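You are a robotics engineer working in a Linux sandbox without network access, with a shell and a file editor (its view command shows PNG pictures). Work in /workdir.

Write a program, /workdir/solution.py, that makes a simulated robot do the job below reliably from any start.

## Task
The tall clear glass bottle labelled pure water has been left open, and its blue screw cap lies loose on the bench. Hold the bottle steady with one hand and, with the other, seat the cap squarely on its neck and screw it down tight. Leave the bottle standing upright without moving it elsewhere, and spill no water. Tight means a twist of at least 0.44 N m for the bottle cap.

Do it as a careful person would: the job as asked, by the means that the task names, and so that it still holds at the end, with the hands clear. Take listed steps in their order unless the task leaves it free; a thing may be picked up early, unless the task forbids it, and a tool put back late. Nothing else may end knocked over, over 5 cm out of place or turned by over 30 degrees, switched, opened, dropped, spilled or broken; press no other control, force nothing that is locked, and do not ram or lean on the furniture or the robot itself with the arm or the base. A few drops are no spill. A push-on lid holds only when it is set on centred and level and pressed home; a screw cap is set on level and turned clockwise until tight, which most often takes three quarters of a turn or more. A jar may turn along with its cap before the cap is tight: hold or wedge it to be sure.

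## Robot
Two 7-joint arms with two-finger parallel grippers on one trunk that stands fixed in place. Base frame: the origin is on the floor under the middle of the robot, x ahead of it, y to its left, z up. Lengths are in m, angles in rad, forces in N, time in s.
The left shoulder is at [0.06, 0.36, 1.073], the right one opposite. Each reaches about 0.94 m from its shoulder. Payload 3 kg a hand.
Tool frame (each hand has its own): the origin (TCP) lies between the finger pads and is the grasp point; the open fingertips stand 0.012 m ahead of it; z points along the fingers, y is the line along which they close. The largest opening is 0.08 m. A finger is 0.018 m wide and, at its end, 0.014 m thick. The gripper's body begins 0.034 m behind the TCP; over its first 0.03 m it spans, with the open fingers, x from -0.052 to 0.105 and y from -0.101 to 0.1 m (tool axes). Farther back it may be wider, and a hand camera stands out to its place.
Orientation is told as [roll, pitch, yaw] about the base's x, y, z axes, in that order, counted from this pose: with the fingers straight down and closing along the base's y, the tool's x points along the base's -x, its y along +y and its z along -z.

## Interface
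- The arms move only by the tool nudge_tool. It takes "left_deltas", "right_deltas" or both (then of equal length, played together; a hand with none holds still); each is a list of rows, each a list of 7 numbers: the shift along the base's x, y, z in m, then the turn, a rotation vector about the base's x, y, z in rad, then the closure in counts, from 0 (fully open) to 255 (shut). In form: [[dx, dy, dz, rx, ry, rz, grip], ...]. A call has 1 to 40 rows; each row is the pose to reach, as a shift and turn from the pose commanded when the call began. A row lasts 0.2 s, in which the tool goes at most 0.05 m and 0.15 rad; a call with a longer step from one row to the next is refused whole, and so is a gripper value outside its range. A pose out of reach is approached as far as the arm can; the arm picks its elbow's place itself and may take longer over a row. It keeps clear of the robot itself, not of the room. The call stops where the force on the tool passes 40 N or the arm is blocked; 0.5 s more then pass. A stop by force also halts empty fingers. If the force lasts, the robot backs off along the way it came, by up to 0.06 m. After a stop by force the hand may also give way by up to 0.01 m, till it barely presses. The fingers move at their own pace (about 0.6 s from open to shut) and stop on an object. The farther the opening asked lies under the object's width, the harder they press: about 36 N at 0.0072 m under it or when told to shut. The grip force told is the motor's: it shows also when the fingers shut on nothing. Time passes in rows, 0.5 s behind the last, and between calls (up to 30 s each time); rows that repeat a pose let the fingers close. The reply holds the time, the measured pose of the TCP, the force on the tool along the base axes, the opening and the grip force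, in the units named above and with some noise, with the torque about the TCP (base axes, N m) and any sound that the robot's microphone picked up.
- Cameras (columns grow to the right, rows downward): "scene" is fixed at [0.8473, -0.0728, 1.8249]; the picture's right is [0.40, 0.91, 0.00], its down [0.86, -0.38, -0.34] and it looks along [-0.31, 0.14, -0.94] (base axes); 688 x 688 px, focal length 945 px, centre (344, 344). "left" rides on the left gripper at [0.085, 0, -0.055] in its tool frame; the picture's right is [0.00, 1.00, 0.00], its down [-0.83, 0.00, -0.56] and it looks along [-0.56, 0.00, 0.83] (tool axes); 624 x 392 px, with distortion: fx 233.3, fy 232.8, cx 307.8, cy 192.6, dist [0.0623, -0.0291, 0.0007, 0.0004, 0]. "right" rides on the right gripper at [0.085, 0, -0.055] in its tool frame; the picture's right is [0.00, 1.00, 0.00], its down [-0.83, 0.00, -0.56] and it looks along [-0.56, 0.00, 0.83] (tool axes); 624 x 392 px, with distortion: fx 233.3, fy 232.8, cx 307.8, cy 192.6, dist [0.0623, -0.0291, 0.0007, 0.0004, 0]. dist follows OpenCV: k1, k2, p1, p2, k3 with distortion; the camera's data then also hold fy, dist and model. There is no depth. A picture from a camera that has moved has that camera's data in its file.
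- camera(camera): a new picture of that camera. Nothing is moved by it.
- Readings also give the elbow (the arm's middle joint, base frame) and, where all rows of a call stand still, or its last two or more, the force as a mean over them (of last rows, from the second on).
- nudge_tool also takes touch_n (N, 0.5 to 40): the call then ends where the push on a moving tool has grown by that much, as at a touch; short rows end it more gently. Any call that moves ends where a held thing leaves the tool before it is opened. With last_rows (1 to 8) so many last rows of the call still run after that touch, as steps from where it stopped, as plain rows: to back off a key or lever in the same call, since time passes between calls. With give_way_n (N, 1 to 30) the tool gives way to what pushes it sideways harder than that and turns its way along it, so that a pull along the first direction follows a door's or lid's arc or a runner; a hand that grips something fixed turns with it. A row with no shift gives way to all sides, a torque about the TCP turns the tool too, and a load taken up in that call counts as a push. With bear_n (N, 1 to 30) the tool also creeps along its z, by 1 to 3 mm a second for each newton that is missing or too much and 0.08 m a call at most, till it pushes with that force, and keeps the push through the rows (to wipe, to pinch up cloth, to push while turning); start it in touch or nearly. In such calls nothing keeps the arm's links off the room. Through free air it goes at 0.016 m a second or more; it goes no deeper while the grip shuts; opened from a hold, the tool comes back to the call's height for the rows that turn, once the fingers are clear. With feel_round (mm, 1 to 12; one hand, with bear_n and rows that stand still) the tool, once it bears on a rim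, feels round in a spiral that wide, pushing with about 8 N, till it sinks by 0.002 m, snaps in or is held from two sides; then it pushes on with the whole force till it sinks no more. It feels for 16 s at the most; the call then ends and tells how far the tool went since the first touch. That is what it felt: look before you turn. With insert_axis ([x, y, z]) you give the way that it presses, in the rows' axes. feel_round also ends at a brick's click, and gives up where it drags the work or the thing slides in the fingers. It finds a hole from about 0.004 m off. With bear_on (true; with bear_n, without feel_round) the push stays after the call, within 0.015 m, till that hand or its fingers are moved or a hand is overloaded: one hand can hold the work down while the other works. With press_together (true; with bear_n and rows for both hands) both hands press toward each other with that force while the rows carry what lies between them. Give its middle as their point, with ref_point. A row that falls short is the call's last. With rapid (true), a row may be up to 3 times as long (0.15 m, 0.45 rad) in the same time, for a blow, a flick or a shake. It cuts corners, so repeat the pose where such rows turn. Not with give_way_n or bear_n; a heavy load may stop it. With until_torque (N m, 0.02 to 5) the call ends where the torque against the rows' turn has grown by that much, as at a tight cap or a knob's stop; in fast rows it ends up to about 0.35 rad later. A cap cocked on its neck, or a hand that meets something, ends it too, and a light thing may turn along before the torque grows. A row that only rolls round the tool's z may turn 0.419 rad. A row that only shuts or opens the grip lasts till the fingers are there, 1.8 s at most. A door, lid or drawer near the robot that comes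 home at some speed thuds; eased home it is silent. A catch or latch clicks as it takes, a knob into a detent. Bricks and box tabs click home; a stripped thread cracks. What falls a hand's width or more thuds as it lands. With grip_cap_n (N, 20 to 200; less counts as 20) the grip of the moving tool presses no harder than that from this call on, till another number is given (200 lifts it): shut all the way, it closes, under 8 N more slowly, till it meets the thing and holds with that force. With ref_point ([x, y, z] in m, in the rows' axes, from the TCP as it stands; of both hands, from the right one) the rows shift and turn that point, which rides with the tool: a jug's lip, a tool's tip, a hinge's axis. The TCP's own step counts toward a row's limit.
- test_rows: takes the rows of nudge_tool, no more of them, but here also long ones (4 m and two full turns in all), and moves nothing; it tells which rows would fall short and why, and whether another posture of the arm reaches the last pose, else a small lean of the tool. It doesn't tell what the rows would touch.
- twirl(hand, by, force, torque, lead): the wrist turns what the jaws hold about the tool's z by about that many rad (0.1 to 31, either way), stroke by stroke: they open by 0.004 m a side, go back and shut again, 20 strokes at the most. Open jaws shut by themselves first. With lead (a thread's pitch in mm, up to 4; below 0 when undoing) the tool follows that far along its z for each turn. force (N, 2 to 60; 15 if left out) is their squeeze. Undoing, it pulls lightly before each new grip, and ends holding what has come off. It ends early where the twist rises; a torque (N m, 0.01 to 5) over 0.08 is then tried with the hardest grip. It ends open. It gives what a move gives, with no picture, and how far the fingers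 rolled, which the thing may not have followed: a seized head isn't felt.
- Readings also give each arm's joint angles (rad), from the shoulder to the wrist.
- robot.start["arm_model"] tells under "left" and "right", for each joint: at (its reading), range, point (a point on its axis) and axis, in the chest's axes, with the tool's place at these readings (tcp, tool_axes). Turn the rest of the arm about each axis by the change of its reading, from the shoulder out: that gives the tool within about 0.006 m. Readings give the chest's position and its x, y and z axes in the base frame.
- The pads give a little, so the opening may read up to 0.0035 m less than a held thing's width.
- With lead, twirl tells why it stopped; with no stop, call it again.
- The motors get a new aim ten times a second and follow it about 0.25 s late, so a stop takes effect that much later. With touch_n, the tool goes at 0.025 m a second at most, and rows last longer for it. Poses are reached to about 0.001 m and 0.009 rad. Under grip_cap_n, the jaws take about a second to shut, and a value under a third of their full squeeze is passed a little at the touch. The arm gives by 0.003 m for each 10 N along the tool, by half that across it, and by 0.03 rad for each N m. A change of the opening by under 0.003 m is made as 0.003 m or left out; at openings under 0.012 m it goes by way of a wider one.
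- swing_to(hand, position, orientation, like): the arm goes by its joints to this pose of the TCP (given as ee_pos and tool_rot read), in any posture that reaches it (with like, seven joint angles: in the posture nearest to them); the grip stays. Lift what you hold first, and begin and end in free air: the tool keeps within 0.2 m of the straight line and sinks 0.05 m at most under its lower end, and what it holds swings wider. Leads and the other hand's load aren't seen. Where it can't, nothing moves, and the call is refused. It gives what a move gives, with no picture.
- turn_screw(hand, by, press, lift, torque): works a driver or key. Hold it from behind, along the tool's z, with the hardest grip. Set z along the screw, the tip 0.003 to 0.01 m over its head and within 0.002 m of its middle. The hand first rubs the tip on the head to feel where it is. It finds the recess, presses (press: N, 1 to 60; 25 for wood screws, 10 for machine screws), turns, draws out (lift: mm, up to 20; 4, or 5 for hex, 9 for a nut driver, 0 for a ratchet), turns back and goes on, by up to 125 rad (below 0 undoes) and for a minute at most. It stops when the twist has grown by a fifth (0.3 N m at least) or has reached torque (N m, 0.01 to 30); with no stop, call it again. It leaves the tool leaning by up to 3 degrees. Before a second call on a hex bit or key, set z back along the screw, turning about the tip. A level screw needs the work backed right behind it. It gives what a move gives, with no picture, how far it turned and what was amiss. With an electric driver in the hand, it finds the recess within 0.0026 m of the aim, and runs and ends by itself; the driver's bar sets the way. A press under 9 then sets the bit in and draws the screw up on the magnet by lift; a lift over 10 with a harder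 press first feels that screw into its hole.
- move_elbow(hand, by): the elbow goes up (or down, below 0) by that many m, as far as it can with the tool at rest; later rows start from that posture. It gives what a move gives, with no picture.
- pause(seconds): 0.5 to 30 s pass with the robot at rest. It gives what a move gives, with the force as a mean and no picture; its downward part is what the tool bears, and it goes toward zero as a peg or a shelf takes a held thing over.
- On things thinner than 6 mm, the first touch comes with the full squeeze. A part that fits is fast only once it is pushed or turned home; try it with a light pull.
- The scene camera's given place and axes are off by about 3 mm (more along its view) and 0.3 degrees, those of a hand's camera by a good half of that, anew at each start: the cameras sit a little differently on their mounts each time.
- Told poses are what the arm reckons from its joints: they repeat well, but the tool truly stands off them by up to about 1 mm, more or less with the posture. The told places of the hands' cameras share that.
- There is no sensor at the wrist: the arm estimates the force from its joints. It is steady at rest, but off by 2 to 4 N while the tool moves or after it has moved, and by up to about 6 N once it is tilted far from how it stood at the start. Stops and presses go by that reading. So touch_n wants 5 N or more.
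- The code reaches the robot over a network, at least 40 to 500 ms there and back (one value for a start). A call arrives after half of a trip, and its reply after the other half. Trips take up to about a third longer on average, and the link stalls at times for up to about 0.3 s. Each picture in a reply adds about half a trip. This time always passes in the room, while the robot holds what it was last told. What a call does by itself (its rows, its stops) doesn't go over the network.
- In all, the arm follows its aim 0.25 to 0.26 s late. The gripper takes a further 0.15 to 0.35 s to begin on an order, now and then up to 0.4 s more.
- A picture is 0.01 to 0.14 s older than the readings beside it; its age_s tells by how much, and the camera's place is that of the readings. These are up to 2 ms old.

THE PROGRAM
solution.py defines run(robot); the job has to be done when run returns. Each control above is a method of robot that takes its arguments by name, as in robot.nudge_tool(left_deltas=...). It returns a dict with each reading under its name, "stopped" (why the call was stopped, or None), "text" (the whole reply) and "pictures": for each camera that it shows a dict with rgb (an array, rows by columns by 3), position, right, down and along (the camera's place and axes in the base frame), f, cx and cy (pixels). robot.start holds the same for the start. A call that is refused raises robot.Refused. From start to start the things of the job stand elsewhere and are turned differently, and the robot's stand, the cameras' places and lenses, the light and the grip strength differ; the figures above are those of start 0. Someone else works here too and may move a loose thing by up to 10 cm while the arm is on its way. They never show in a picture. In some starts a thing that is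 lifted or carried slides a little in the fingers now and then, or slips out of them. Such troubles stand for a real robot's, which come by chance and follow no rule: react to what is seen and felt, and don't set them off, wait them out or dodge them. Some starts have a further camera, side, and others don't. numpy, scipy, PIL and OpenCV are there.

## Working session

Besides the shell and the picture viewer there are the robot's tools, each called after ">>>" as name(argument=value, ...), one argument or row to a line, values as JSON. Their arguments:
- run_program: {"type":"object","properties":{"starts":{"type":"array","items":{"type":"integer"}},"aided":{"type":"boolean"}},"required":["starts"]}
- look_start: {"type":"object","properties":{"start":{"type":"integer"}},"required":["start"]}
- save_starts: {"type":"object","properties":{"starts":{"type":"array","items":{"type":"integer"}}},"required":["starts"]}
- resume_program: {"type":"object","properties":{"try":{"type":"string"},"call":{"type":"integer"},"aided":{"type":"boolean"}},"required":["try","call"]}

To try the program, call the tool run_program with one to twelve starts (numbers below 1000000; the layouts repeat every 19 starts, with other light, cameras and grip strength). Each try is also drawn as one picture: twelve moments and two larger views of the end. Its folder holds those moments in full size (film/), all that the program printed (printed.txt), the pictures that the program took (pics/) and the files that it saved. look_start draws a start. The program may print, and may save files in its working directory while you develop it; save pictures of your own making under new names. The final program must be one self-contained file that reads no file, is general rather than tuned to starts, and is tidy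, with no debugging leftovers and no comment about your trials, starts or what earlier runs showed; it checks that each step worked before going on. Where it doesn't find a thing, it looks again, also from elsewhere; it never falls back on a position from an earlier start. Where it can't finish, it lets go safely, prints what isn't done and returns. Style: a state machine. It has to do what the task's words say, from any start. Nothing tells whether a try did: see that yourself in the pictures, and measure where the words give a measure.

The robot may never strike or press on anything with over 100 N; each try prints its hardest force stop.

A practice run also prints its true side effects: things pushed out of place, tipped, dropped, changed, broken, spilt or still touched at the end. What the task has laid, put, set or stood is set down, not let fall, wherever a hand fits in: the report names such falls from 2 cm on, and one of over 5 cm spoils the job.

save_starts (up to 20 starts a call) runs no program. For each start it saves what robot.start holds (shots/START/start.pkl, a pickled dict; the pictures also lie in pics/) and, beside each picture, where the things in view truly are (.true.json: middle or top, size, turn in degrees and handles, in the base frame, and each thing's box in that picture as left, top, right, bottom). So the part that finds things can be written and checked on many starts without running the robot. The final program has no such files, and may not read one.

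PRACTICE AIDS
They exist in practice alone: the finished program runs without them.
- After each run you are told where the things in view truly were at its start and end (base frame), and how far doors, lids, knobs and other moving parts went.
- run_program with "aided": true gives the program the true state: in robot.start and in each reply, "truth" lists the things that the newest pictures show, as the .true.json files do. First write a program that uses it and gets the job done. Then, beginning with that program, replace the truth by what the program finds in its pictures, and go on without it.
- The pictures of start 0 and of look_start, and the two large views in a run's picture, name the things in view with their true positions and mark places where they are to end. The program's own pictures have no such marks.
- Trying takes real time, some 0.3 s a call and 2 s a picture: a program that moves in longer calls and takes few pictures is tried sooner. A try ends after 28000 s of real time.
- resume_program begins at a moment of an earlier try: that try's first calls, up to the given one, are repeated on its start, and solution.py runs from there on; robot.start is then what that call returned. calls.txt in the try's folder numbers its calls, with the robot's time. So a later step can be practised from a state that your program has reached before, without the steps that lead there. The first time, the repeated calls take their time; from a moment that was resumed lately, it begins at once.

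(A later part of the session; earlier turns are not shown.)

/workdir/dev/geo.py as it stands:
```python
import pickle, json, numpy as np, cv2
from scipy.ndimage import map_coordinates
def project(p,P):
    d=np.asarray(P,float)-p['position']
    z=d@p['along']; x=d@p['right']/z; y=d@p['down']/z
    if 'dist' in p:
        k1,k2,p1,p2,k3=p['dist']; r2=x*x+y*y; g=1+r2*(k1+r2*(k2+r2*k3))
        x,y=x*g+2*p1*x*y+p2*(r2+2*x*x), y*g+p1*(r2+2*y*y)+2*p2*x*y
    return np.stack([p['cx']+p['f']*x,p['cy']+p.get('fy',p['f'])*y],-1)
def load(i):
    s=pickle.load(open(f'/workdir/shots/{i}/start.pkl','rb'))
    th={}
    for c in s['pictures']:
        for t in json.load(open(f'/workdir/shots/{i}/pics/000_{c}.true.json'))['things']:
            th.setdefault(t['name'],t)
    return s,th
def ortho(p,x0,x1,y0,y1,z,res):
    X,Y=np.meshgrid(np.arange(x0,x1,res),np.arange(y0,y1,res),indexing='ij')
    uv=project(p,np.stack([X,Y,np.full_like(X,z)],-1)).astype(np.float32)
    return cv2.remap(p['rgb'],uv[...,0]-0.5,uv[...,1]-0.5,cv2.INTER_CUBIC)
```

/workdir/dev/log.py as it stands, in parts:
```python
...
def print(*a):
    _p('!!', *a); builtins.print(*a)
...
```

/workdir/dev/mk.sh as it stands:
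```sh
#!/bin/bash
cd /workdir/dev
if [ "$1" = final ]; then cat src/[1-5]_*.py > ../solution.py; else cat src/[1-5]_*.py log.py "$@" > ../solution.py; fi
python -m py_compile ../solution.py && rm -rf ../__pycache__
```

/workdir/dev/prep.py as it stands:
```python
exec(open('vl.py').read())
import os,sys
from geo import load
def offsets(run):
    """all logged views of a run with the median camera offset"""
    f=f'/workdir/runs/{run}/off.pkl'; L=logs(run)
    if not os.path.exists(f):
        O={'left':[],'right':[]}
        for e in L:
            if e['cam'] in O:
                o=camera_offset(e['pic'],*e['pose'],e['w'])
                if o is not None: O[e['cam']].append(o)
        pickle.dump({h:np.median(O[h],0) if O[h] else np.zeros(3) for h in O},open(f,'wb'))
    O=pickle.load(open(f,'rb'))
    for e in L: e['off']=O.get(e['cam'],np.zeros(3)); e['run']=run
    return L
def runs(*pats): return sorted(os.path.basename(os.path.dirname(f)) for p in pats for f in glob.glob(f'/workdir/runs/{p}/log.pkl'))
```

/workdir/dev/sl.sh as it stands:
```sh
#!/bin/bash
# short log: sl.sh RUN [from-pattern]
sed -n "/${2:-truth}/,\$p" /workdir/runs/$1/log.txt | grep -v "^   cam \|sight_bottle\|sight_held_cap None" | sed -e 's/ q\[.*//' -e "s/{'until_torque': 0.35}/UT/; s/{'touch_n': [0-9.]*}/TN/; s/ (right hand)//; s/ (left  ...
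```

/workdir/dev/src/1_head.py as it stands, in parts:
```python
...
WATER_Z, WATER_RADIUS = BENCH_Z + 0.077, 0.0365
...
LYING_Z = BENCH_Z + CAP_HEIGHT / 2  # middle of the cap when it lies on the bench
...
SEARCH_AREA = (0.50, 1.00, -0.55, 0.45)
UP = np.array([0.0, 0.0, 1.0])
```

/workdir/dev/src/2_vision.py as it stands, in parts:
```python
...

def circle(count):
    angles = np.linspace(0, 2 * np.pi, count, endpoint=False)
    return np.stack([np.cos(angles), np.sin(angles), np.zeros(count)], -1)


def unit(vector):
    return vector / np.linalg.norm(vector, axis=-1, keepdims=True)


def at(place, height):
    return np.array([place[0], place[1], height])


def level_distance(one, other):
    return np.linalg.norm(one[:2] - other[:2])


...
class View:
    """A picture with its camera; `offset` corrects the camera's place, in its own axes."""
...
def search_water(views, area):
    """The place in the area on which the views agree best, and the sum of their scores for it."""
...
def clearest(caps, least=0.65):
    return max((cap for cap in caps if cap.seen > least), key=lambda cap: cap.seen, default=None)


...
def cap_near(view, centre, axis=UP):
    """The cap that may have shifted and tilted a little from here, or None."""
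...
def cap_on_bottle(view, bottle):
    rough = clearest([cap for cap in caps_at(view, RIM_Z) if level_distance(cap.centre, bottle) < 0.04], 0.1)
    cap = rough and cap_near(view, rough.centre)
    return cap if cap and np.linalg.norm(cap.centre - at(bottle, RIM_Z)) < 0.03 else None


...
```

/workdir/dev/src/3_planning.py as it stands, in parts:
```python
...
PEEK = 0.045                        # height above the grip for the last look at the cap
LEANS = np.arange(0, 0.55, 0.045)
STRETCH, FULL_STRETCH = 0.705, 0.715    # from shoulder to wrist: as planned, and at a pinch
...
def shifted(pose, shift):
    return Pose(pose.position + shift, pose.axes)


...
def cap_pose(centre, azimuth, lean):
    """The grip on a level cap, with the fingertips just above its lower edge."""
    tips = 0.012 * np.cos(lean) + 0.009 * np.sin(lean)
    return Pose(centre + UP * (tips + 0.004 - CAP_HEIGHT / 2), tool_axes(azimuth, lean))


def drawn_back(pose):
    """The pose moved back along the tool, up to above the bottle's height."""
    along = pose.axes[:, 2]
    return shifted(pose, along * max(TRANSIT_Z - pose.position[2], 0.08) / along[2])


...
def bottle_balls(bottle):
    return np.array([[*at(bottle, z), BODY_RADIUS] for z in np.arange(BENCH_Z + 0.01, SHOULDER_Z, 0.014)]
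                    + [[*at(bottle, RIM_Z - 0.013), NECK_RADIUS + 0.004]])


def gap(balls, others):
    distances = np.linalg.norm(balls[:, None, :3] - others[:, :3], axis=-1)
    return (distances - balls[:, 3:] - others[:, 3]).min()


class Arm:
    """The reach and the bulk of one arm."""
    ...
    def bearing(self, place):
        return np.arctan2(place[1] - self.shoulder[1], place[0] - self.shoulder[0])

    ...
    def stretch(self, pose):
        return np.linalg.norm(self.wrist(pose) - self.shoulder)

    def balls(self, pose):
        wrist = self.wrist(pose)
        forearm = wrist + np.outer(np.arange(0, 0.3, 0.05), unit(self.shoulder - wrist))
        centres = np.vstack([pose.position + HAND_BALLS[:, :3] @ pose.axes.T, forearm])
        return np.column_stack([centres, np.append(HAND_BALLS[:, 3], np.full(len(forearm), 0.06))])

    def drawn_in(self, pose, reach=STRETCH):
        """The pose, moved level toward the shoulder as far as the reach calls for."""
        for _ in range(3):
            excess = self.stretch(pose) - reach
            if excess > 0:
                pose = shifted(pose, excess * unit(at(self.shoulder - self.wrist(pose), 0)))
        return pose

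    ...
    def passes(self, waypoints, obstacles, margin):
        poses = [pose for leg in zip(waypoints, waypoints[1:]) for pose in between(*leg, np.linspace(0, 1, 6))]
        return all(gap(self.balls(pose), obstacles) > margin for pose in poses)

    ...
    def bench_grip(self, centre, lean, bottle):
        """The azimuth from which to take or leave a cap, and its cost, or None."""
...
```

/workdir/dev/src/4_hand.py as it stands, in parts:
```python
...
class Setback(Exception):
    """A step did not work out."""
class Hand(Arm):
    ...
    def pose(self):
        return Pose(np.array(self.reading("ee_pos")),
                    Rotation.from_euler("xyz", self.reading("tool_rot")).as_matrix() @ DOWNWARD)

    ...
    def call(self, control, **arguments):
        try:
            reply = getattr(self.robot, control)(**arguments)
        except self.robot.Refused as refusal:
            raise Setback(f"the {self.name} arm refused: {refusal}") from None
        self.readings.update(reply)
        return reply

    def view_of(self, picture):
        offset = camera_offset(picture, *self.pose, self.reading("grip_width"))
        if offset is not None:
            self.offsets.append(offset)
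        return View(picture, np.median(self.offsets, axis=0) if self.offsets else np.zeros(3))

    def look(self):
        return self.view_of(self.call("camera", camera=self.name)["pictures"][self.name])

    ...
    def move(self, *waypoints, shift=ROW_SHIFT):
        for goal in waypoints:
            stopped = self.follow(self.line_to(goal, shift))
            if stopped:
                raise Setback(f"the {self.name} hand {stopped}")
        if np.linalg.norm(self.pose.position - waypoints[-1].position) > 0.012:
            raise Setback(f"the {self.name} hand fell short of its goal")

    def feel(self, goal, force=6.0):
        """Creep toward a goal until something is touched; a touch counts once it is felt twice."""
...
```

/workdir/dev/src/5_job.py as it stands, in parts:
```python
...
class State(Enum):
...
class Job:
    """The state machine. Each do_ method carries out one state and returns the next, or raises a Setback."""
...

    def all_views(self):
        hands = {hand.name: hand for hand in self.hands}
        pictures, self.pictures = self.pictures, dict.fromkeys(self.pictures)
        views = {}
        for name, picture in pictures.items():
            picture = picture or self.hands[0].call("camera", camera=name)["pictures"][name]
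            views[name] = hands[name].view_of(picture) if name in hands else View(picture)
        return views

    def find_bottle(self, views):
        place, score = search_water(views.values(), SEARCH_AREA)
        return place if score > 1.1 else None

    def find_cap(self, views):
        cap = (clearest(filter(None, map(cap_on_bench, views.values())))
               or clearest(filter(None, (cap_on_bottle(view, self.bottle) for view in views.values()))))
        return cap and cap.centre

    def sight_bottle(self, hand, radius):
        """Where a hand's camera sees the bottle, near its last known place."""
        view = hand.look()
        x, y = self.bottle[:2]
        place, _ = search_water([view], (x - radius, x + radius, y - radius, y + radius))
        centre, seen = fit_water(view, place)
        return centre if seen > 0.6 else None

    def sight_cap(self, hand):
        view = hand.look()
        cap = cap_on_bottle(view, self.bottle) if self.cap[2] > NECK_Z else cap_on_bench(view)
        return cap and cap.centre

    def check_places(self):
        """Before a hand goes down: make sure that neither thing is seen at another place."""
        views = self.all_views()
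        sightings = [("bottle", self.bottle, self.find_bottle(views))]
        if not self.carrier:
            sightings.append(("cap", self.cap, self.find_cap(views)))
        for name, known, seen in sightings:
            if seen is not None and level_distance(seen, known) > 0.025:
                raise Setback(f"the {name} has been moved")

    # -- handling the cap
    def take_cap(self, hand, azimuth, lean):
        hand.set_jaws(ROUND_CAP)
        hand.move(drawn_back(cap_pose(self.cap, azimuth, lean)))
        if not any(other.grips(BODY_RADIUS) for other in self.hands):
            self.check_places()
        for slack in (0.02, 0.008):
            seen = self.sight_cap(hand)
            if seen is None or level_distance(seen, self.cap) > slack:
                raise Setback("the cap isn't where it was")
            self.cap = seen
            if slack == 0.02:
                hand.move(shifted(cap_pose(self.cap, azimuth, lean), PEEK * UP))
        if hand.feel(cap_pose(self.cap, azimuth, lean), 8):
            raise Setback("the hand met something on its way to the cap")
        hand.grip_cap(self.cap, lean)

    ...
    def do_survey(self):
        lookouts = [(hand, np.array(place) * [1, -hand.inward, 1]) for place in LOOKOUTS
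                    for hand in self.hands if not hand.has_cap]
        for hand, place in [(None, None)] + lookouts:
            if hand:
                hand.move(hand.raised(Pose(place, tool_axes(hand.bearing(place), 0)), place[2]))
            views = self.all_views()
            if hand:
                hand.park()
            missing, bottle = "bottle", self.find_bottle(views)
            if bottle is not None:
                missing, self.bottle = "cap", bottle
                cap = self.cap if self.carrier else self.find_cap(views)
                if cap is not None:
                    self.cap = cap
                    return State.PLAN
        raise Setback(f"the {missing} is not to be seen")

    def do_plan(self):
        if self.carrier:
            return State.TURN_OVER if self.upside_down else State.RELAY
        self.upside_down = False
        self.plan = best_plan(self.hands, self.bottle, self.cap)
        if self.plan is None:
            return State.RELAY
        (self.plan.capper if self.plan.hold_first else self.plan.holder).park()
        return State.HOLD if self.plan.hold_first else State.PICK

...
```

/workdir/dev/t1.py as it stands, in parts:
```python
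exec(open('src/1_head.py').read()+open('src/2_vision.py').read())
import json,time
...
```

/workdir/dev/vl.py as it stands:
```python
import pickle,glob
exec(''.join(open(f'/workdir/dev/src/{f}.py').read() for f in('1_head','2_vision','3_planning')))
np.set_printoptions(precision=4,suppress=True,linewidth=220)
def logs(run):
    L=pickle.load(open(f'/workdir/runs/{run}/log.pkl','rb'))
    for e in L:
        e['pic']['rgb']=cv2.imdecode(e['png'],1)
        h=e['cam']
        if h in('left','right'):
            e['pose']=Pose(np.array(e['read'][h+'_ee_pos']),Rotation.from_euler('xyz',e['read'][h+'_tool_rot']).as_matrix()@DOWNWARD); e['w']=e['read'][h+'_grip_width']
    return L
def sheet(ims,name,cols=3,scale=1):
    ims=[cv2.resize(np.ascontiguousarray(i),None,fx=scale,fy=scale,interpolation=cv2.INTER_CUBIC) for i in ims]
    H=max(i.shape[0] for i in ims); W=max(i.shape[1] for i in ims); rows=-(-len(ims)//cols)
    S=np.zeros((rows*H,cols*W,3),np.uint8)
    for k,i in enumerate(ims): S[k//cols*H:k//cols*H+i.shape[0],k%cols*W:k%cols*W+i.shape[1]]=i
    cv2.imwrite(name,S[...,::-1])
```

View /workdir/dev/a.png

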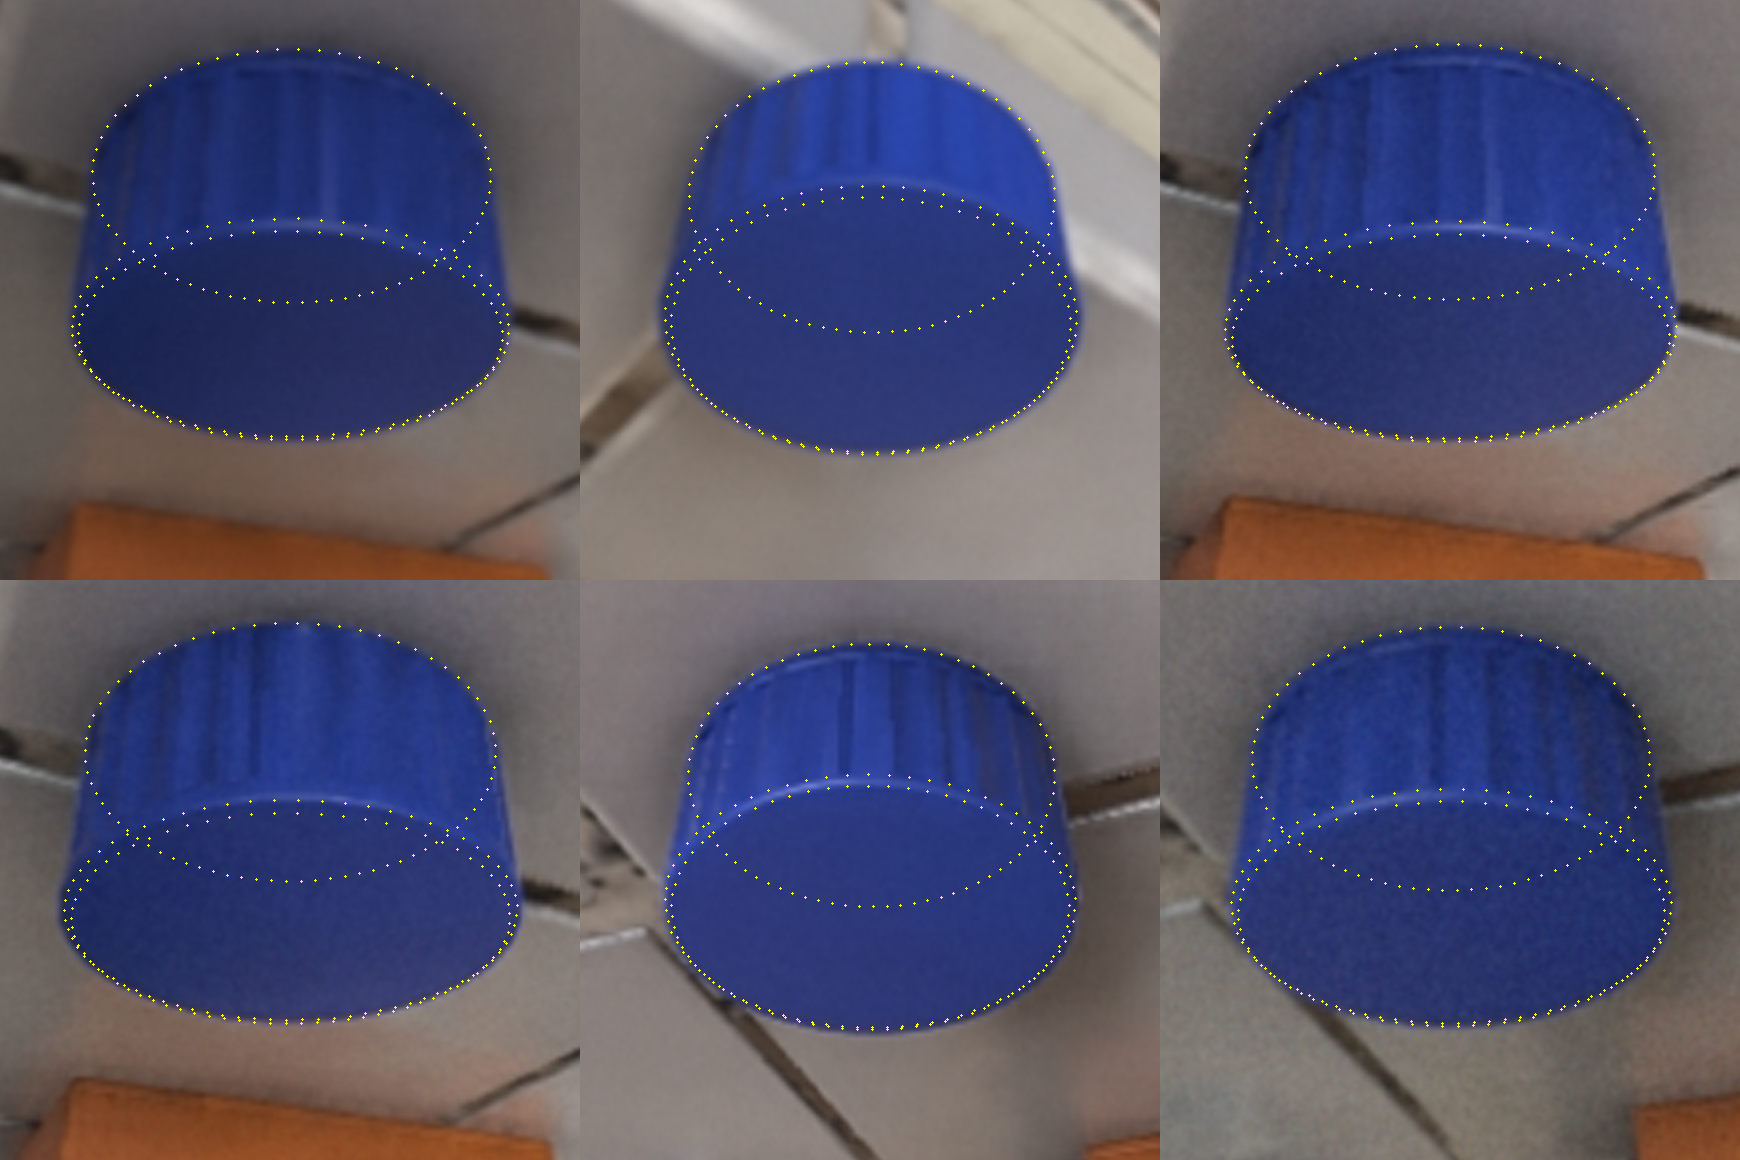

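```bash
cd /workdir/dev; python - <<'E'
import re
p='src/5_job.py'; s=open(p).read()
old=s[s.index("    def sight_cap(self, hand):"):s.index("    def check_places(self):")]
new='''    def confirm_cap(self, cap, slack):
        if cap is None or level_distance(cap.centre, self.cap) > slack:
            raise Setback("the cap isn't where it was")
        self.cap = cap.centre

'''
s=s.replace(old,new)
old=s[s.index("        for slack in (0.02, 0.008):"):s.index("        if hand.feel(cap_pose(self.cap, azimuth, lean), 8):")]
new='''        self.confirm_cap(self.find_cap([hand.look()]), 0.02)
        hand.move(shifted(cap_pose(self.cap, azimuth, lean), PEEK * UP))
        self.confirm_cap(cap_near(hand.look(), self.cap), 0.008)
'''
s=s.replace(old,new)
old=s[s.index("    def all_views(self):"):s.index("    def sight_bottle(self")]
new='''    def all_views(self):
        """A view from each camera; the pictures that came with the start serve once."""
        hands = {hand.name: hand for hand in self.hands}
        pictures, self.pictures = self.pictures, dict.fromkeys(self.pictures)
        views = []
        for name, picture in pictures.items():
            picture = picture or self.hands[0].call("camera", camera=name)["pictures"][name]
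            views.append(hands[name].view_of(picture) if name in hands else View(picture))
        return views

    def find_bottle(self, views):
        place, score = search_water(views, SEARCH_AREA)
        return place if score > 1.1 else None

    def find_cap(self, views):
        return (clearest(filter(None, map(cap_on_bench, views)))
                or clearest(filter(None, (cap_on_bottle(view, self.bottle) for view in views))))

'''
s=s.replace(old,new)
s=s.replace('''        sightings = [("bottle", self.bottle, self.find_bottle(views))]
        if not self.carrier:
            sightings.append(("cap", self.cap, self.find_cap(views)))
        for name, known, seen in sightings:
            if seen is not None and level_distance(seen, known) > 0.025:
                raise Setback(f"the {name} has been moved")
''','''        bottle = self.find_bottle(views)
        if bottle is not None and level_distance(bottle, self.bottle) > 0.025:
            raise Setback("the bottle has been moved")
        cap = None if self.carrier else self.find_cap(views)
        if cap and level_distance(cap.centre, self.cap) > 0.025:
            raise Setback("the cap has been moved")
''')
s=s.replace('''                cap = self.cap if self.carrier else self.find_cap(views)
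                if cap is not None:
                    self.cap = cap
                    return State.PLAN
''','''                if self.carrier:
                    return State.PLAN
                if cap := self.find_cap(views):
                    self.cap = cap.centre
                    return State.PLAN
''')
open(p,'w').write(s)
p='src/2_vision.py'; s=open(p).read()
s=s.replace('''def circle(count):
    angles = np.linspace(0, 2 * np.pi, count, endpoint=False)
    return np.stack([np.cos(angles), np.sin(angles), np.zeros(count)], -1)''','''def circle(points):
    angles = np.linspace(0, 2 * np.pi, points, endpoint=False)
    return np.stack([np.cos(angles), np.sin(angles), np.zeros(points)], -1)''')
open(p,'w').write(s)
E
cat > x_move.py <<'E'

# corrupts the belief once after the survey, as if the thing had been moved since
_sv = Job.do_survey
_once = [1]
_skip = [0]
def _do_survey(self):
    r = _sv(self)
    if _once:
        _once.pop()
        k = int(round(abs(self.readings0) * 1e4)) % 8
        rng = np.random.default_rng(int(round(abs(self.readings0) * 1e4)))
        a = rng.uniform(0, 2 * np.pi); d = rng.uniform(0.03, 0.1) * np.array([0.6 * np.cos(a), np.sin(a), 0])
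        if k % 2: self.bottle = self.bottle + d
        else: self.cap = self.cap + d
        _skip[0] = k >= 2
        print('CORRUPT', 'bottle' if k % 2 else 'cap', d.round(3), 'late' if _skip[0] else 'early')
    return r
Job.do_survey = _do_survey
_cp = Job.check_places
def _check_places(self):
    if not _skip[0]: _cp(self)
Job.check_places = _check_places
_rc = Job.do_recover
def _do_recover(self):
    _skip[0] = 0
    return _rc(self)
Job.do_recover = _do_recover
_in = Job.__init__
def _init(self, robot):
    _in(self, robot); self.readings0 = robot.start['left_ee_pos'][0]
Job.__init__ = _init
E
./mk.sh x_move.py
```

```text
(no output)
```

>>> run_program(
  starts=[23,24,25,26,27,29,30,31],
  aided=true,
)

```text
start 23: the program ran to its end; ended at 150 s after 91 calls; force stops 0; side effects: none; picture: runs/018_start23/film.png
truly, at the start (base frame, m): pure water bottle middle [0.8, -0.008, 0.946], turned 46.0 degrees
truly, at the end (base frame, m): pure water bottle middle [0.801, -0.01, 0.946], turned 45.0 degrees
truly, parts that move: stirrer dial turns from 0 (shut) to 180 (open) degrees: 0 at the start, 0 to 0 on the way, 0 at the end; mixer cup slides from 0 (shut) to 4 (open) mm: -0 at the start, -0 to -0 on the way, -0 at the end; syringe plunger slides from 0 (shut) to 60 (open) mm: -0 at the start, -0 to -0 on the way, -0 at the end; spare computer power button slides from 0 (shut) to 2 (open) mm: -0 at the start, -0 to -0 on the way, -0 at the end
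CORRUPT cap [-0.034  0.017  0.   ] late
PICK: the cap isn't where it was
The cap is screwed down tight.

start 24: the program ran to its end; ended at 146 s after 76 calls; force stops 0; side effects: none; picture: runs/018_start24/film.png
truly, at the start (base frame, m): pure water bottle middle [0.656, -0.19, 0.946], turned -1.0 degrees; bottle cap middle [0.74, 0.05, 0.872], turned -90.0 degrees
truly, at the end (base frame, m): pure water bottle middle [0.656, -0.19, 0.946], turned -2.0 degrees; bottle cap middle [0.656, -0.19, 1.023], turned -73.0 degrees
truly, parts that move: stirrer dial turns from 0 (shut) to 180 (open) degrees: 0 at the start, 0 to 0 on the way, 0 at the end; mixer cup slides from 0 (shut) to 4 (open) mm: -0 at the start, -0 to -0 on the way, -0 at the end; syringe plunger slides from 0 (shut) to 60 (open) mm: -0 at the start, -0 to -0 on the way, -0 at the end; top lab drawer unit drawer slides from 0 (shut) to 455 (open) mm: 0 at the start, 0 to 0 on the way, 0 at the end; spare computer power button slides from 0 (shut) to 2 (open) mm: -0 at the start, -0 to -0 on the way, -0 at the end
CORRUPT bottle [-0.004  0.098  0.   ] early
HOLD: the bottle has been moved
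The cap is screwed down tight.

start 25: the program ran to its end; ended at 136 s after 72 calls; force stops 0; side effects: none; picture: runs/018_start25/film.png
truly, at the start (base frame, m): pure water bottle middle [0.775, -0.153, 0.946], turned 34.0 degrees; bottle cap middle [0.79, 0.1, 0.872], turned -90.0 degrees; vial cap middle [0.937, 0.216, 0.918], turned -100.0 degrees; vial cap middle [0.939, 0.174, 0.918], turned -92.0 degrees
truly, at the end (base frame, m): pure water bottle middle [0.775, -0.152, 0.946], turned 32.0 degrees; bottle cap middle [0.775, -0.152, 1.023], turned -50.0 degrees
truly, parts that move: spare computer power button slides from 0 (shut) to 2 (open) mm: -0 at the start, -0 to -0 on the way, -0 at the end; syringe plunger slides from 0 (shut) to 60 (open) mm: -0 at the start, -0 to -0 on the way, -0 at the end; stirrer dial turns from 0 (shut) to 180 (open) degrees: 0 at the start, 0 to 0 on the way, 0 at the end; top lab drawer unit drawer slides from 0 (shut) to 455 (open) mm: 0 at the start, 0 to 0 on the way, 0 at the end; mixer cup slides from 0 (shut) to 4 (open) mm: -0 at the start, -0 to -0 on the way, -0 at the end
CORRUPT cap [-0.034 -0.029  0.   ] early
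PICK: the cap has been moved
The cap is screwed down tight.

start 26: the program ran to its end; ended at 141 s after 71 calls; force stops 0; side effects: none; picture: runs/018_start26/film.png
truly, at the start (base frame, m): pure water bottle middle [0.725, -0.259, 0.946], turned 40.0 degrees; bottle cap middle [0.74, 0.05, 0.872], turned -90.0 degrees
truly, at the end (base frame, m): pure water bottle middle [0.725, -0.259, 0.946], turned 40.0 degrees; bottle cap middle [0.725, -0.259, 1.023], turned -36.0 degrees
truly, parts that move: spare computer power button slides from 0 (shut) to 2 (open) mm: -0 at the start, -0 to -0 on the way, -0 at the end; syringe plunger slides from 0 (shut) to 60 (open) mm: -0 at the start, -0 to -0 on the way, -0 at the end; stirrer dial turns from 0 (shut) to 180 (open) degrees: 0 at the start, 0 to 0 on the way, 0 at the end; top lab drawer unit drawer slides from 0 (shut) to 455 (open) mm: 0 at the start, 0 to 0 on the way, 0 at the end; mixer cup slides from 0 (shut) to 4 (open) mm: -0 at the start, -0 to -0 on the way, -0 at the end; tare key slides from 0 (shut) to 2 (open) mm: -0 at the start, -0 to -0 on the way, -0 at the end
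CORRUPT bottle [-0.011 -0.037  0.   ] early
PICK: the bottle has been moved
The cap is screwed down tight.

start 27: the program ran to its end; ended at 112 s after 67 calls; force stops 0; side effects: none; picture: runs/018_start27/film.png
truly, at the start (base frame, m): pure water bottle middle [0.7, -0.114, 0.946], turned -1.0 degrees; sponge middle [0.925, -0.2, 0.873]; measuring cylinder middle [0.94, -0.39, 0.985], turned -90.0 degrees
truly, at the end (base frame, m): pure water bottle middle [0.7, -0.114, 0.946], turned -1.0 degrees
truly, parts that move: mixer cup slides from 0 (shut) to 4 (open) mm: -0 at the start, -0 to -0 on the way, -0 at the end; stirrer dial turns from 0 (shut) to 180 (open) degrees: 0 at the start, 0 to 0 on the way, 0 at the end; spare computer power button slides from 0 (shut) to 2 (open) mm: -0 at the start, -0 to -0 on the way, -0 at the end; syringe plunger slides from 0 (shut) to 60 (open) mm: -0 at the start, -0 to -0 on the way, -0 at the end
CORRUPT bottle [ 0.053 -0.001  0.   ] late
HOLD: the bottle isn't where it was
SEAT: the left hand stopped in row 9 (left hand): the held thing left the tool; the commanded pose is now the measured one
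RELAY: the cap is out of reach
RELAY: the cap is out of reach
RELAY: the cap is out of reach
RELAY: the cap is out of reach
RELAY: the cap is out of reach
RELAY: the cap is out of reach
Not done: the cap is not screwed down tight on the bottle.

start 29: the program ran to its end; ended at 140 s after 82 calls; force stops 0; side effects: none; picture: runs/018_start29/film.png
truly, at the start (base frame, m): pure water bottle middle [0.708, -0.077, 0.946], turned 135.0 degrees
truly, at the end (base frame, m): pure water bottle middle [0.71, -0.074, 0.946], turned 129.0 degrees; bottle cap middle [0.71, -0.074, 1.023], turned -63.0 degrees
truly, parts that move: stirrer dial turns from 0 (shut) to 180 (open) degrees: 0 at the start, 0 to 0 on the way, 0 at the end; mixer cup slides from 0 (shut) to 4 (open) mm: -0 at the start, -0 to -0 on the way, -0 at the end; spare computer power button slides from 0 (shut) to 2 (open) mm: -0 at the start, -0 to -0 on the way, -0 at the end; syringe plunger slides from 0 (shut) to 60 (open) mm: -0 at the start, -0 to -0 on the way, -0 at the end
CORRUPT cap [ 0.051 -0.052  0.   ] early
HOLD: the cap has been moved
The cap is screwed down tight.

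start 30: the program ran to its end; ended at 161 s after 96 calls; force stops 0; side effects: none; picture: runs/018_start30/film.png
truly, at the start (base frame, m): pure water bottle middle [0.667, -0.178, 0.946], turned 177.0 degrees; bottle cap middle [0.74, 0.1, 0.872], turned -90.0 degrees
truly, at the end (base frame, m): pure water bottle middle [0.667, -0.178, 0.946], turned 177.0 degrees; bottle cap middle [0.667, -0.178, 1.023], turned -81.0 degrees
truly, parts that move: stirrer dial turns from 0 (shut) to 180 (open) degrees: 0 at the start, 0 to 0 on the way, 0 at the end; mixer cup slides from 0 (shut) to 4 (open) mm: -0 at the start, -0 to -0 on the way, -0 at the end; spare computer power button slides from 0 (shut) to 2 (open) mm: -0 at the start, -0 to -0 on the way, -0 at the end; syringe plunger slides from 0 (shut) to 60 (open) mm: -0 at the start, -0 to -0 on the way, -0 at the end
CORRUPT cap [0.046 0.024 0.   ] late
PICK: the cap isn't where it was
The cap is screwed down tight.

start 31: the program ran to its end; ended at 147 s after 80 calls; force stops 0; side effects: none; picture: runs/018_start31/film.png
truly, at the start (base frame, m): pure water bottle middle [0.774, -0.151, 0.946], turned 85.0 degrees; bottle cap middle [0.79, 0.05, 0.872], turned -90.0 degrees; vial cap middle [0.937, 0.166, 0.918], turned -100.0 degrees; vial cap middle [0.939, 0.124, 0.918], turned -92.0 degrees; vial cap middle [0.941, 0.082, 0.918], turned -84.0 degrees; sample vial middle [0.937, 0.166, 0.892], turned -100.0 degrees; sample vial middle [0.939, 0.124, 0.892], turned -92.0 degrees
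truly, at the end (base frame, m): pure water bottle middle [0.773, -0.151, 0.946], turned 84.0 degrees; bottle cap middle [0.773, -0.151, 1.023], turned -29.0 degrees
truly, parts that move: stirrer dial turns from 0 (shut) to 180 (open) degrees: 0 at the start, 0 to 0 on the way, 0 at the end; mixer cup slides from 0 (shut) to 4 (open) mm: -0 at the start, -0 to -0 on the way, -0 at the end; spare computer power button slides from 0 (shut) to 2 (open) mm: -0 at the start, -0 to -0 on the way, -0 at the end; syringe plunger slides from 0 (shut) to 60 (open) mm: -0 at the start, -0 to -0 on the way, -0 at the end; top lab drawer unit drawer slides from 0 (shut) to 455 (open) mm: 0 at the start, 0 to 0 on the way, 0 at the end
CORRUPT bottle [-0.018  0.07   0.   ] late
HOLD: the bottle isn't where it was
The cap is screwed down tight.
```

```bash
cd /workdir/dev; ./sl.sh 018_start27 do_pick | cut -c1-210 | head -60; python summ.py '018*'
```

```text
== do_pick
 37.4 l n1 p[0.4798,0.3601,1.2431] r[0.0,0.0,-0.002] F[-0.4,-0.6,0.3] Mz -0.05/0.14 w0.0711 tle[0.7,-0.114,0.946]y-1t0 cap[0.79,0.15,0.872]y-90t0 
 41.0 l n15 p[0.752,0.1592,1.0868] r[-0.002,-0.178,-0.28] F[-0.1,-1.3,-2.3] Mz 0.0/0.09 w0.0711 tle[0.7,-0.114,0.946]y-1t0 cap[0.79,0.15,0.872]y-90t0 
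 find_cap Cap(centre=([0.7894,0.1494,0.8725]),axis=([0.,0.,1.]),seen=np.float64(1.0))
 43.4 l n7 p[0.7891,0.1503,0.9217] r[-0.002,-0.178,-0.28] F[0.6,-0.9,-0.8] Mz 0.0/0.08 w0.0711 tle[0.7,-0.114,0.946]y-1t0 cap[0.79,0.15,0.872]y-90t0 
 capfit (([0.7897,0.1494,0.8725]),([-0.1,-0.5]),1.0)
 47.7 l n15 TN p[0.7896,0.1495,0.8777] r[-0.002,-0.18,-0.279] F[-0.2,-0.7,-0.3] Mz -0.04/0.1 w0.0711 tle[0.7,-0.114,0.946]y-1t0 cap[0.79,0.15,0.872]y-90t0 
 49.4 l n1 p[0.7896,0.1495,0.8777] r[-0.002,-0.18,-0.279] F[-0.3,-0.6,-0.2] Mz -0.03/0.1 w0.0522 tle[0.7,-0.114,0.946]y-1t0 cap[0.79,0.15,0.873]y-90t0 
 50.6 l n3 p[0.7896,0.1491,0.9223] r[-0.002,-0.178,-0.279] F[0.3,-0.9,-1.5] Mz -0.07/0.09 w0.0522 tle[0.7,-0.114,0.946]y-1t0 cap[0.79,0.15,0.917]y-90t0 
 52.5 l n7 p[0.7893,0.1496,1.0871] r[-0.002,-0.18,-0.279] F[-0.2,0.0,-1.7] Mz 0.08/0.06 w0.0522 tle[0.7,-0.114,0.946]y-1t0 cap[0.79,0.15,1.082]y-90t0 
== do_seat
 54.8 l n11 p[0.7113,-0.0634,1.0868] r[0.001,-0.181,0.005] F[-0.2,0.2,-0.9] Mz -0.06/0.07 w0.0 tle[0.7,-0.114,0.946]y-1t0 cap[0.723,-0.05,0.872]y-95t0 ['heard: thud','st 9: the held thing left the tool']
!! SEAT: the left hand st 9: the held thing left the tool; the commanded pose is now the measured one
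== do_recover
 56.1 l n1 p[0.7114,-0.0634,1.0868] r[0.0,-0.181,0.004] F[0.3,-0.2,-0.8] Mz 0.06/0.1 w0.0707 tle[0.7,-0.114,0.946]y-1t0 cap[0.723,-0.05,0.872]y-95t0 
 57.1 r n1 p[0.6931,-0.1207,0.9255] r[-2.658,1.567,1.304] F[0.5,0.4,-3.0] Mz 0.08/0.1 w0.0801 tle[0.7,-0.114,0.946]y-1t0 cap[0.723,-0.05,0.872]y-95t0 
 58.6 r n5 p[0.6664,-0.1499,0.9259] r[-2.703,1.567,1.258] F[0.5,-0.1,-3.6] Mz 0.23/0.06 w0.0801 tle[0.7,-0.114,0.946]y-1t0 cap[0.723,-0.05,0.872]y-95t0 
 59.8 r n3 p[0.6241,-0.1933,0.9751] r[-2.438,1.569,1.522] F[0.5,0.4,-3.9] Mz 0.1/0.11 w0.0801 tle[0.7,-0.114,0.946]y-1t0 cap[0.723,-0.05,0.872]y-95t0 
 64.6 l n21 p[0.4796,0.3605,1.243] r[0.002,-0.005,-0.002] F[-0.5,-0.7,0.0] Mz -0.02/-0.01 w0.0707 tle[0.7,-0.114,0.946]y-1t0 cap[0.723,-0.05,0.872]y-95t0 
 67.0 r n9 p[0.6245,-0.1935,1.1928] r[-2.548,1.569,1.414] F[-0.8,-1.0,-5.3] Mz 0.03/-0.08 w0.0801 tle[0.7,-0.114,0.946]y-1t0 cap[0.723,-0.05,0.872]y-95t0 
 70.7 r swing0 p[0.4793,-0.3601,1.2432] r[-0.002,-0.002,0.0] F[-0.1,-0.7,-0.8] Mz -0.06/0.08 w0.0801 tle[0.7,-0.114,0.946]y-1t0 
== do_survey
 search [ 0.704 -0.116] 1.96
 find_bottle [ 0.704 -0.116 0.937]
 find_cap Cap(centre=([ 0.7213,-0.0502, 0.8725]),axis=([0.,0.,1.]),seen=np.float64(1.0))
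== do_plan
== do_relay
!! RELAY: the cap is out of reach
== do_recover
 76.5 l n1 p[0.4798,0.3601,1.2428] r[0.002,-0.003,-0.002] F[0.3,-0.4,0.4] Mz 0.05/-0.09 w0.0707 tle[0.7,-0.114,0.946]y-1t0 
== do_survey
 search [ 0.704 -0.116] 2.0
 find_bottle [ 0.704 -0.116 0.937]
 find_cap Cap(centre=([ 0.7214,-0.0502, 0.8725]),axis=([0.,0.,1.]),seen=np.float64(1.0))
== do_plan
== do_relay
!! RELAY: the cap is out of reach
== do_recover
 83.4 l n1 p[0.4798,0.3601,1.2428] r[0.002,-0.003,-0.002] F[0.4,-0.4,0.3] Mz 0.1/-0.08 w0.0707 tle[0.7,-0.114,0.946]y-1t0 
== do_survey
 search [ 0.704 -0.116] 1.97
 find_bottle [ 0.704 -0.116 0.937]
 find_cap Cap(centre=([ 0.7214,-0.0502, 0.8725]),axis=([0.,0.,1.]),seen=np.float64(1.0))
== do_plan
== do_relay
!! RELAY: the cap is out of reach
== do_recover
 90.0 l n1 p[0.4798,0.3601,1.2428] r[0.002,-0.003,-0.002] F[0.5,-0.4,0.4] Mz 0.05/-0.08 w0.0707 tle[0.7,-0.114,0.946]y-1t0 
== do_survey
 search [ 0.704 -0.114] 1.96
 find_bottle [ 0.704 -0.114 0.937]
 find_cap Cap(centre=([ 0.7212,-0.0502, 0.8725]),axis=([0.,0.,1.]),seen=np.float64(1.0))
== do_plan
== do_relay
!! RELAY: the cap is out of reach
== do_recover
 98.6 l n1 p[0.4798,0.3601,1.2428] r[0.002,-0.003,-0.002] F[0.5,-0.4,0.3] Mz 0.05/-0.08 w0.0707 tle[0.7,-0.114,0.946]y-1t0 
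== do_survey
 search [ 0.704 -0.114] 1.97
 find_bottle [ 0.704 -0.114 0.937]
018:23    lT18 lT18  seats 1 turn 356 twist 1.07 slide [ 0.7 -0.4] 0.0 fit 0.99 ver 23.7/0 22.6/0 joint 2.3 water 1.00 1.00 0.88 0.98 moved b3 c0 CORRUPT cap [-0.034  0.017  0.   ] late PICK: the cap isn't where it was
018:24    lT0 lT13  seats 1 turn 353 twist 0.74 slide [ 0.4 -0.5] 0.0 fit 0.94 ver 22.7/1 22.0/1 joint 1.6 water 1.00 1.00 1.00 1.00 moved b2 c0 CORRUPT bottle [-0.004  0.098  0.   ] early HOLD: the bottle has been moved
018:25    rF8 rF21  seats 1 turn 370 twist 0.78 slide [ 1.  -0.5] 0.0 fit 0.97 ver 22.6/0 23.2/1 joint 1.9 water 0.98 0.95 1.00 1.00 moved b1 c0 CORRUPT cap [-0.034 -0.029  0.   ] early PICK: the cap has been moved
018:26    rF3 rF3  seats 1 turn 352 twist 0.68 slide [-0.9 -0.6] 0.0 fit 0.99 ver 23.0/0 22.6/2 joint 1.2 water 0.93 1.00 0.95 1.00 moved b1 c1 CORRUPT bottle [-0.011 -0.037  0.   ] early PICK: the bottle has been moved
018:27    lT23 lT10  seats 0 turn 0 twist 0.00 slide   fit 1.00 ver joint 2.0 water 1.00 0.97 1.00 1.00 moved b0 c211 CORRUPT bottle [ 0.053 -0.001  0.   ] late HOLD: the bottle isn't where it was SEAT: the left hand stopped in row 9 (left hand): the hel RELAY: the cap is out of reach RELAY: the cap is out of reach RELAY: the cap is out of reach RELAY: the cap is out of reach RELAY: the cap is out of reach RELAY: the cap is out of reach Not done: the cap is not screwed down tight on the bottle
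018:29    lT5 lT5  seats 1 turn 350 twist 0.83 slide [0.8 0. ] 0.0 fit 1.00 ver 22.4/1 22.3/0 joint 2.5 water 0.98 1.00 1.00 1.00 moved b4 c0 CORRUPT cap [ 0.051 -0.052  0.   ] early HOLD: the cap has been moved
018:30    lT13 lT13  seats 1 turn 353 twist 0.59 slide [0.5 0.5] 0.0 fit 0.98 ver 23.5/0 22.6/0 joint 2.6 water 0.97 1.00 1.00 1.00 moved b0 c0 CORRUPT cap [0.046 0.024 0.   ] late PICK: the cap isn't where it was
018:31    lT18 rF13  seats 1 turn 353 twist 0.78 slide [ 0.2 -1. ] 0.0 fit 0.95 ver 22.7/0 22.2/1 joint 2.8 water 1.00 1.00 1.00 0.98 moved b2 c0 CORRUPT bottle [-0.018  0.07   0.   ] late HOLD: the bottle isn't where it was
```

View /workdir/runs/018_start27/film.png

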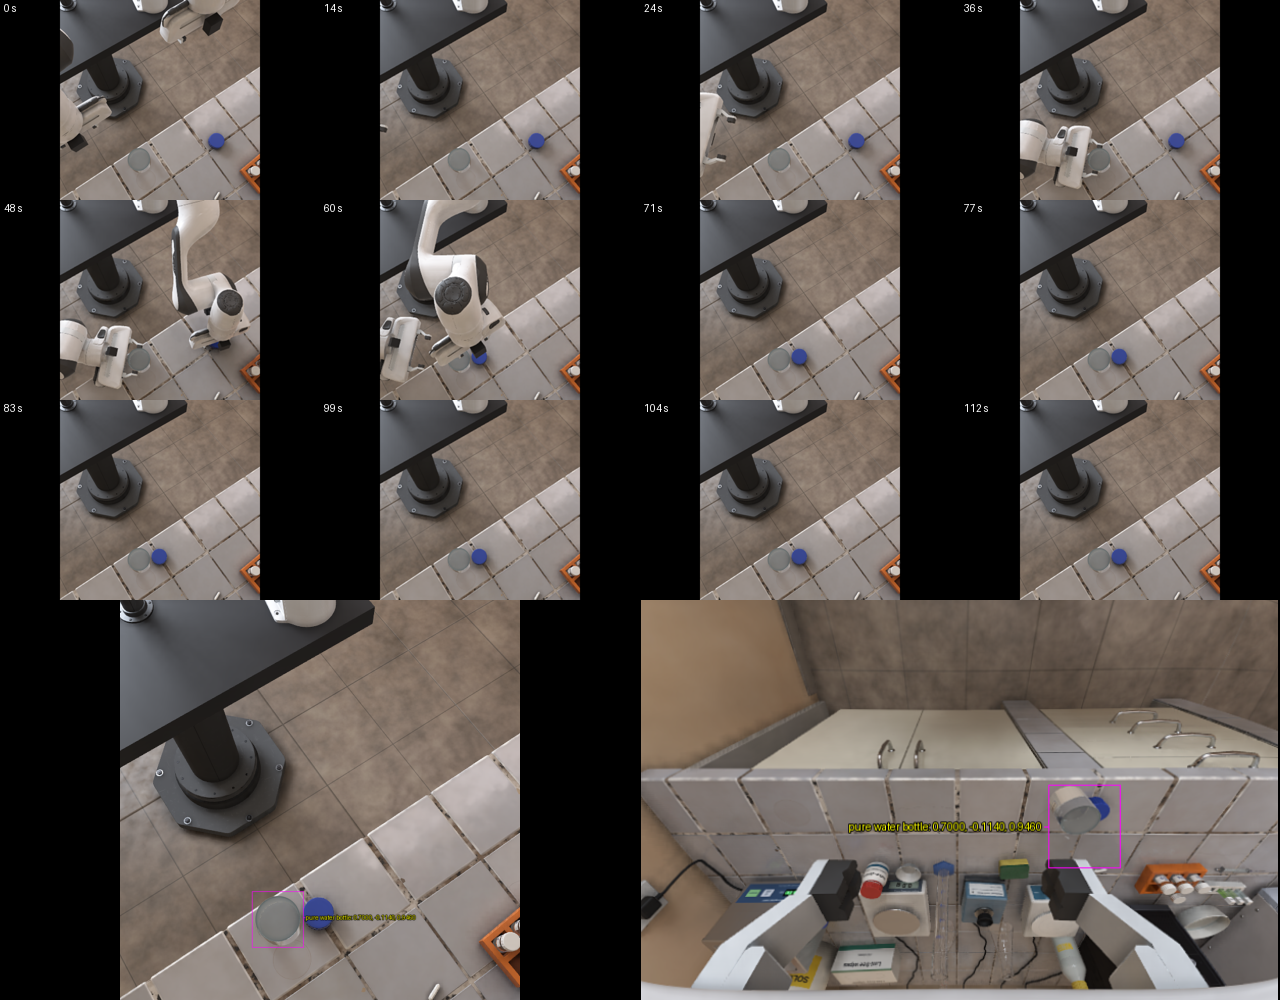

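```bash
cd /workdir/dev; cat t17.py; cat > t20.py <<'E'
exec(open('prep.py').read())
from multiprocessing import Pool
S,T=load(0); arms=[Arm(n,S) for n in('left','right')]
def grip2(self,centre,lean,bottle,margin=0.004,shift=0.005,span=1.6):
    obstacles=bottle_balls(bottle)
    centre=centre+shift*unit(at(centre-bottle,0))
    for aside in np.linspace(-span,span,33):
        az=self.bearing(centre)+aside; pose=cap_pose(centre,az,lean); peek=shifted(pose,-PEEK*pose.axes[:,2])
        if max(self.stretch(pose),self.stretch(peek))<FULL_STRETCH and gap(self.balls(pose),obstacles)>margin and self.passes([self.drawn_in(drawn_back(pose)),peek,pose],obstacles,margin): return az
def cell(a):
    b,c=a
    if level_distance(b,c)<0.0655: return ' '
    if any(h.bench_grip(c,l,b) for l in LEANS[::-2] for h in arms): return '.'
    if any(grip2(h,c,l,b) is not None for l in LEANS[::-2] for h in arms): return 'o'
    if any(grip2(h,c,l,b,0.001) is not None for l in LEANS[::-2] for h in arms): return '+'
    return '#'
out=[]
for b in ((0.66,-0.19),(0.70,-0.114),(0.775,-0.153),(0.725,-0.259),(0.8,-0.008)):
    b=at(b,WATER_Z); R=[0.066,0.072,0.08,0.09,0.1,0.115,0.13,0.15]; A=np.radians(np.arange(-180,180,15))
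    with Pool(2) as P: r=P.map(cell,[(b,at(b+d*np.array([np.cos(a),np.sin(a),0]),LYING_Z)) for d in R for a in A])
    out.append([''.join(r[i*24:i*24+24]) for i in range(len(R))])
print('       '+'   '.join(['near  right far   left  ']*5))
for i,d in enumerate(R): print('%.3f '%d,'   '.join(o[i] for o in out))
E
time python t20.py
```

```text
exec(open('vl.py').read())
from geo import load
from multiprocessing import Pool
s,th=load(0); arms=[Arm(h,s) for h in('left','right')]
def row(x):
    o=''
    for y in np.arange(0.16,-0.41,-0.02):
        b=np.array([x,y,WATER_Z]); p=best_plan(arms,b,at(b,1.03)); 
        o+=(' . ' if p is None else p.capper.name[0]+'%-2.0f'%np.degrees(p.lean))
    return '%.2f '%x+o
print('     '+''.join('%-3.0f'%abs(y*100) for y in np.arange(0.16,-0.41,-0.02)))
with Pool(2) as P: print('\n'.join(P.map(row,np.arange(0.94,0.59,-0.02))))
for i in range(19):
    b=np.array(load(i)[1]['pure water bottle']['centre']); print('%.3f'%level_distance(b,arms[0].shoulder),end=' ')
       near  right far   left     near  right far   left     near  right far   left     near  right far   left     near  right far   left  
0.066  oooooooooo#####ooooooooo   oooooooooo+####ooooooooo   oooooooooo#######ooooooo   oooooooooo######+ooooooo   ooooooooo#######oooooooo
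0.072  ..........o###+.........   ..........o###+.........   .........o+######.......   .........o######o.......   ........o#######o.......
0.080  ..........o+##o.........   ...........o##o.........   ..........o#####o.......   ..........o####o........   .........o#####+........
0.090  ...........o##o.........   ............##o.........   ..........o#####o.......   ...........+###.........   .........o######........
0.100  ............##..........   ............+#..........   ..........o#####........   ...........o##o.........   .........+#####o........
0.115  ............o#..........   ............o#..........   ..........o#####........   ............##..........   .........o#####o........
0.130  .............+..........   ............o#..........   ...........#####........   ............##o.........   .........o#####o........
0.150  ........................   ............o+..........   ...........#####........   ............oo..........   .........o#####o........
real	0m53.235s
user	1m34.304s
sys	0m0.230s
```

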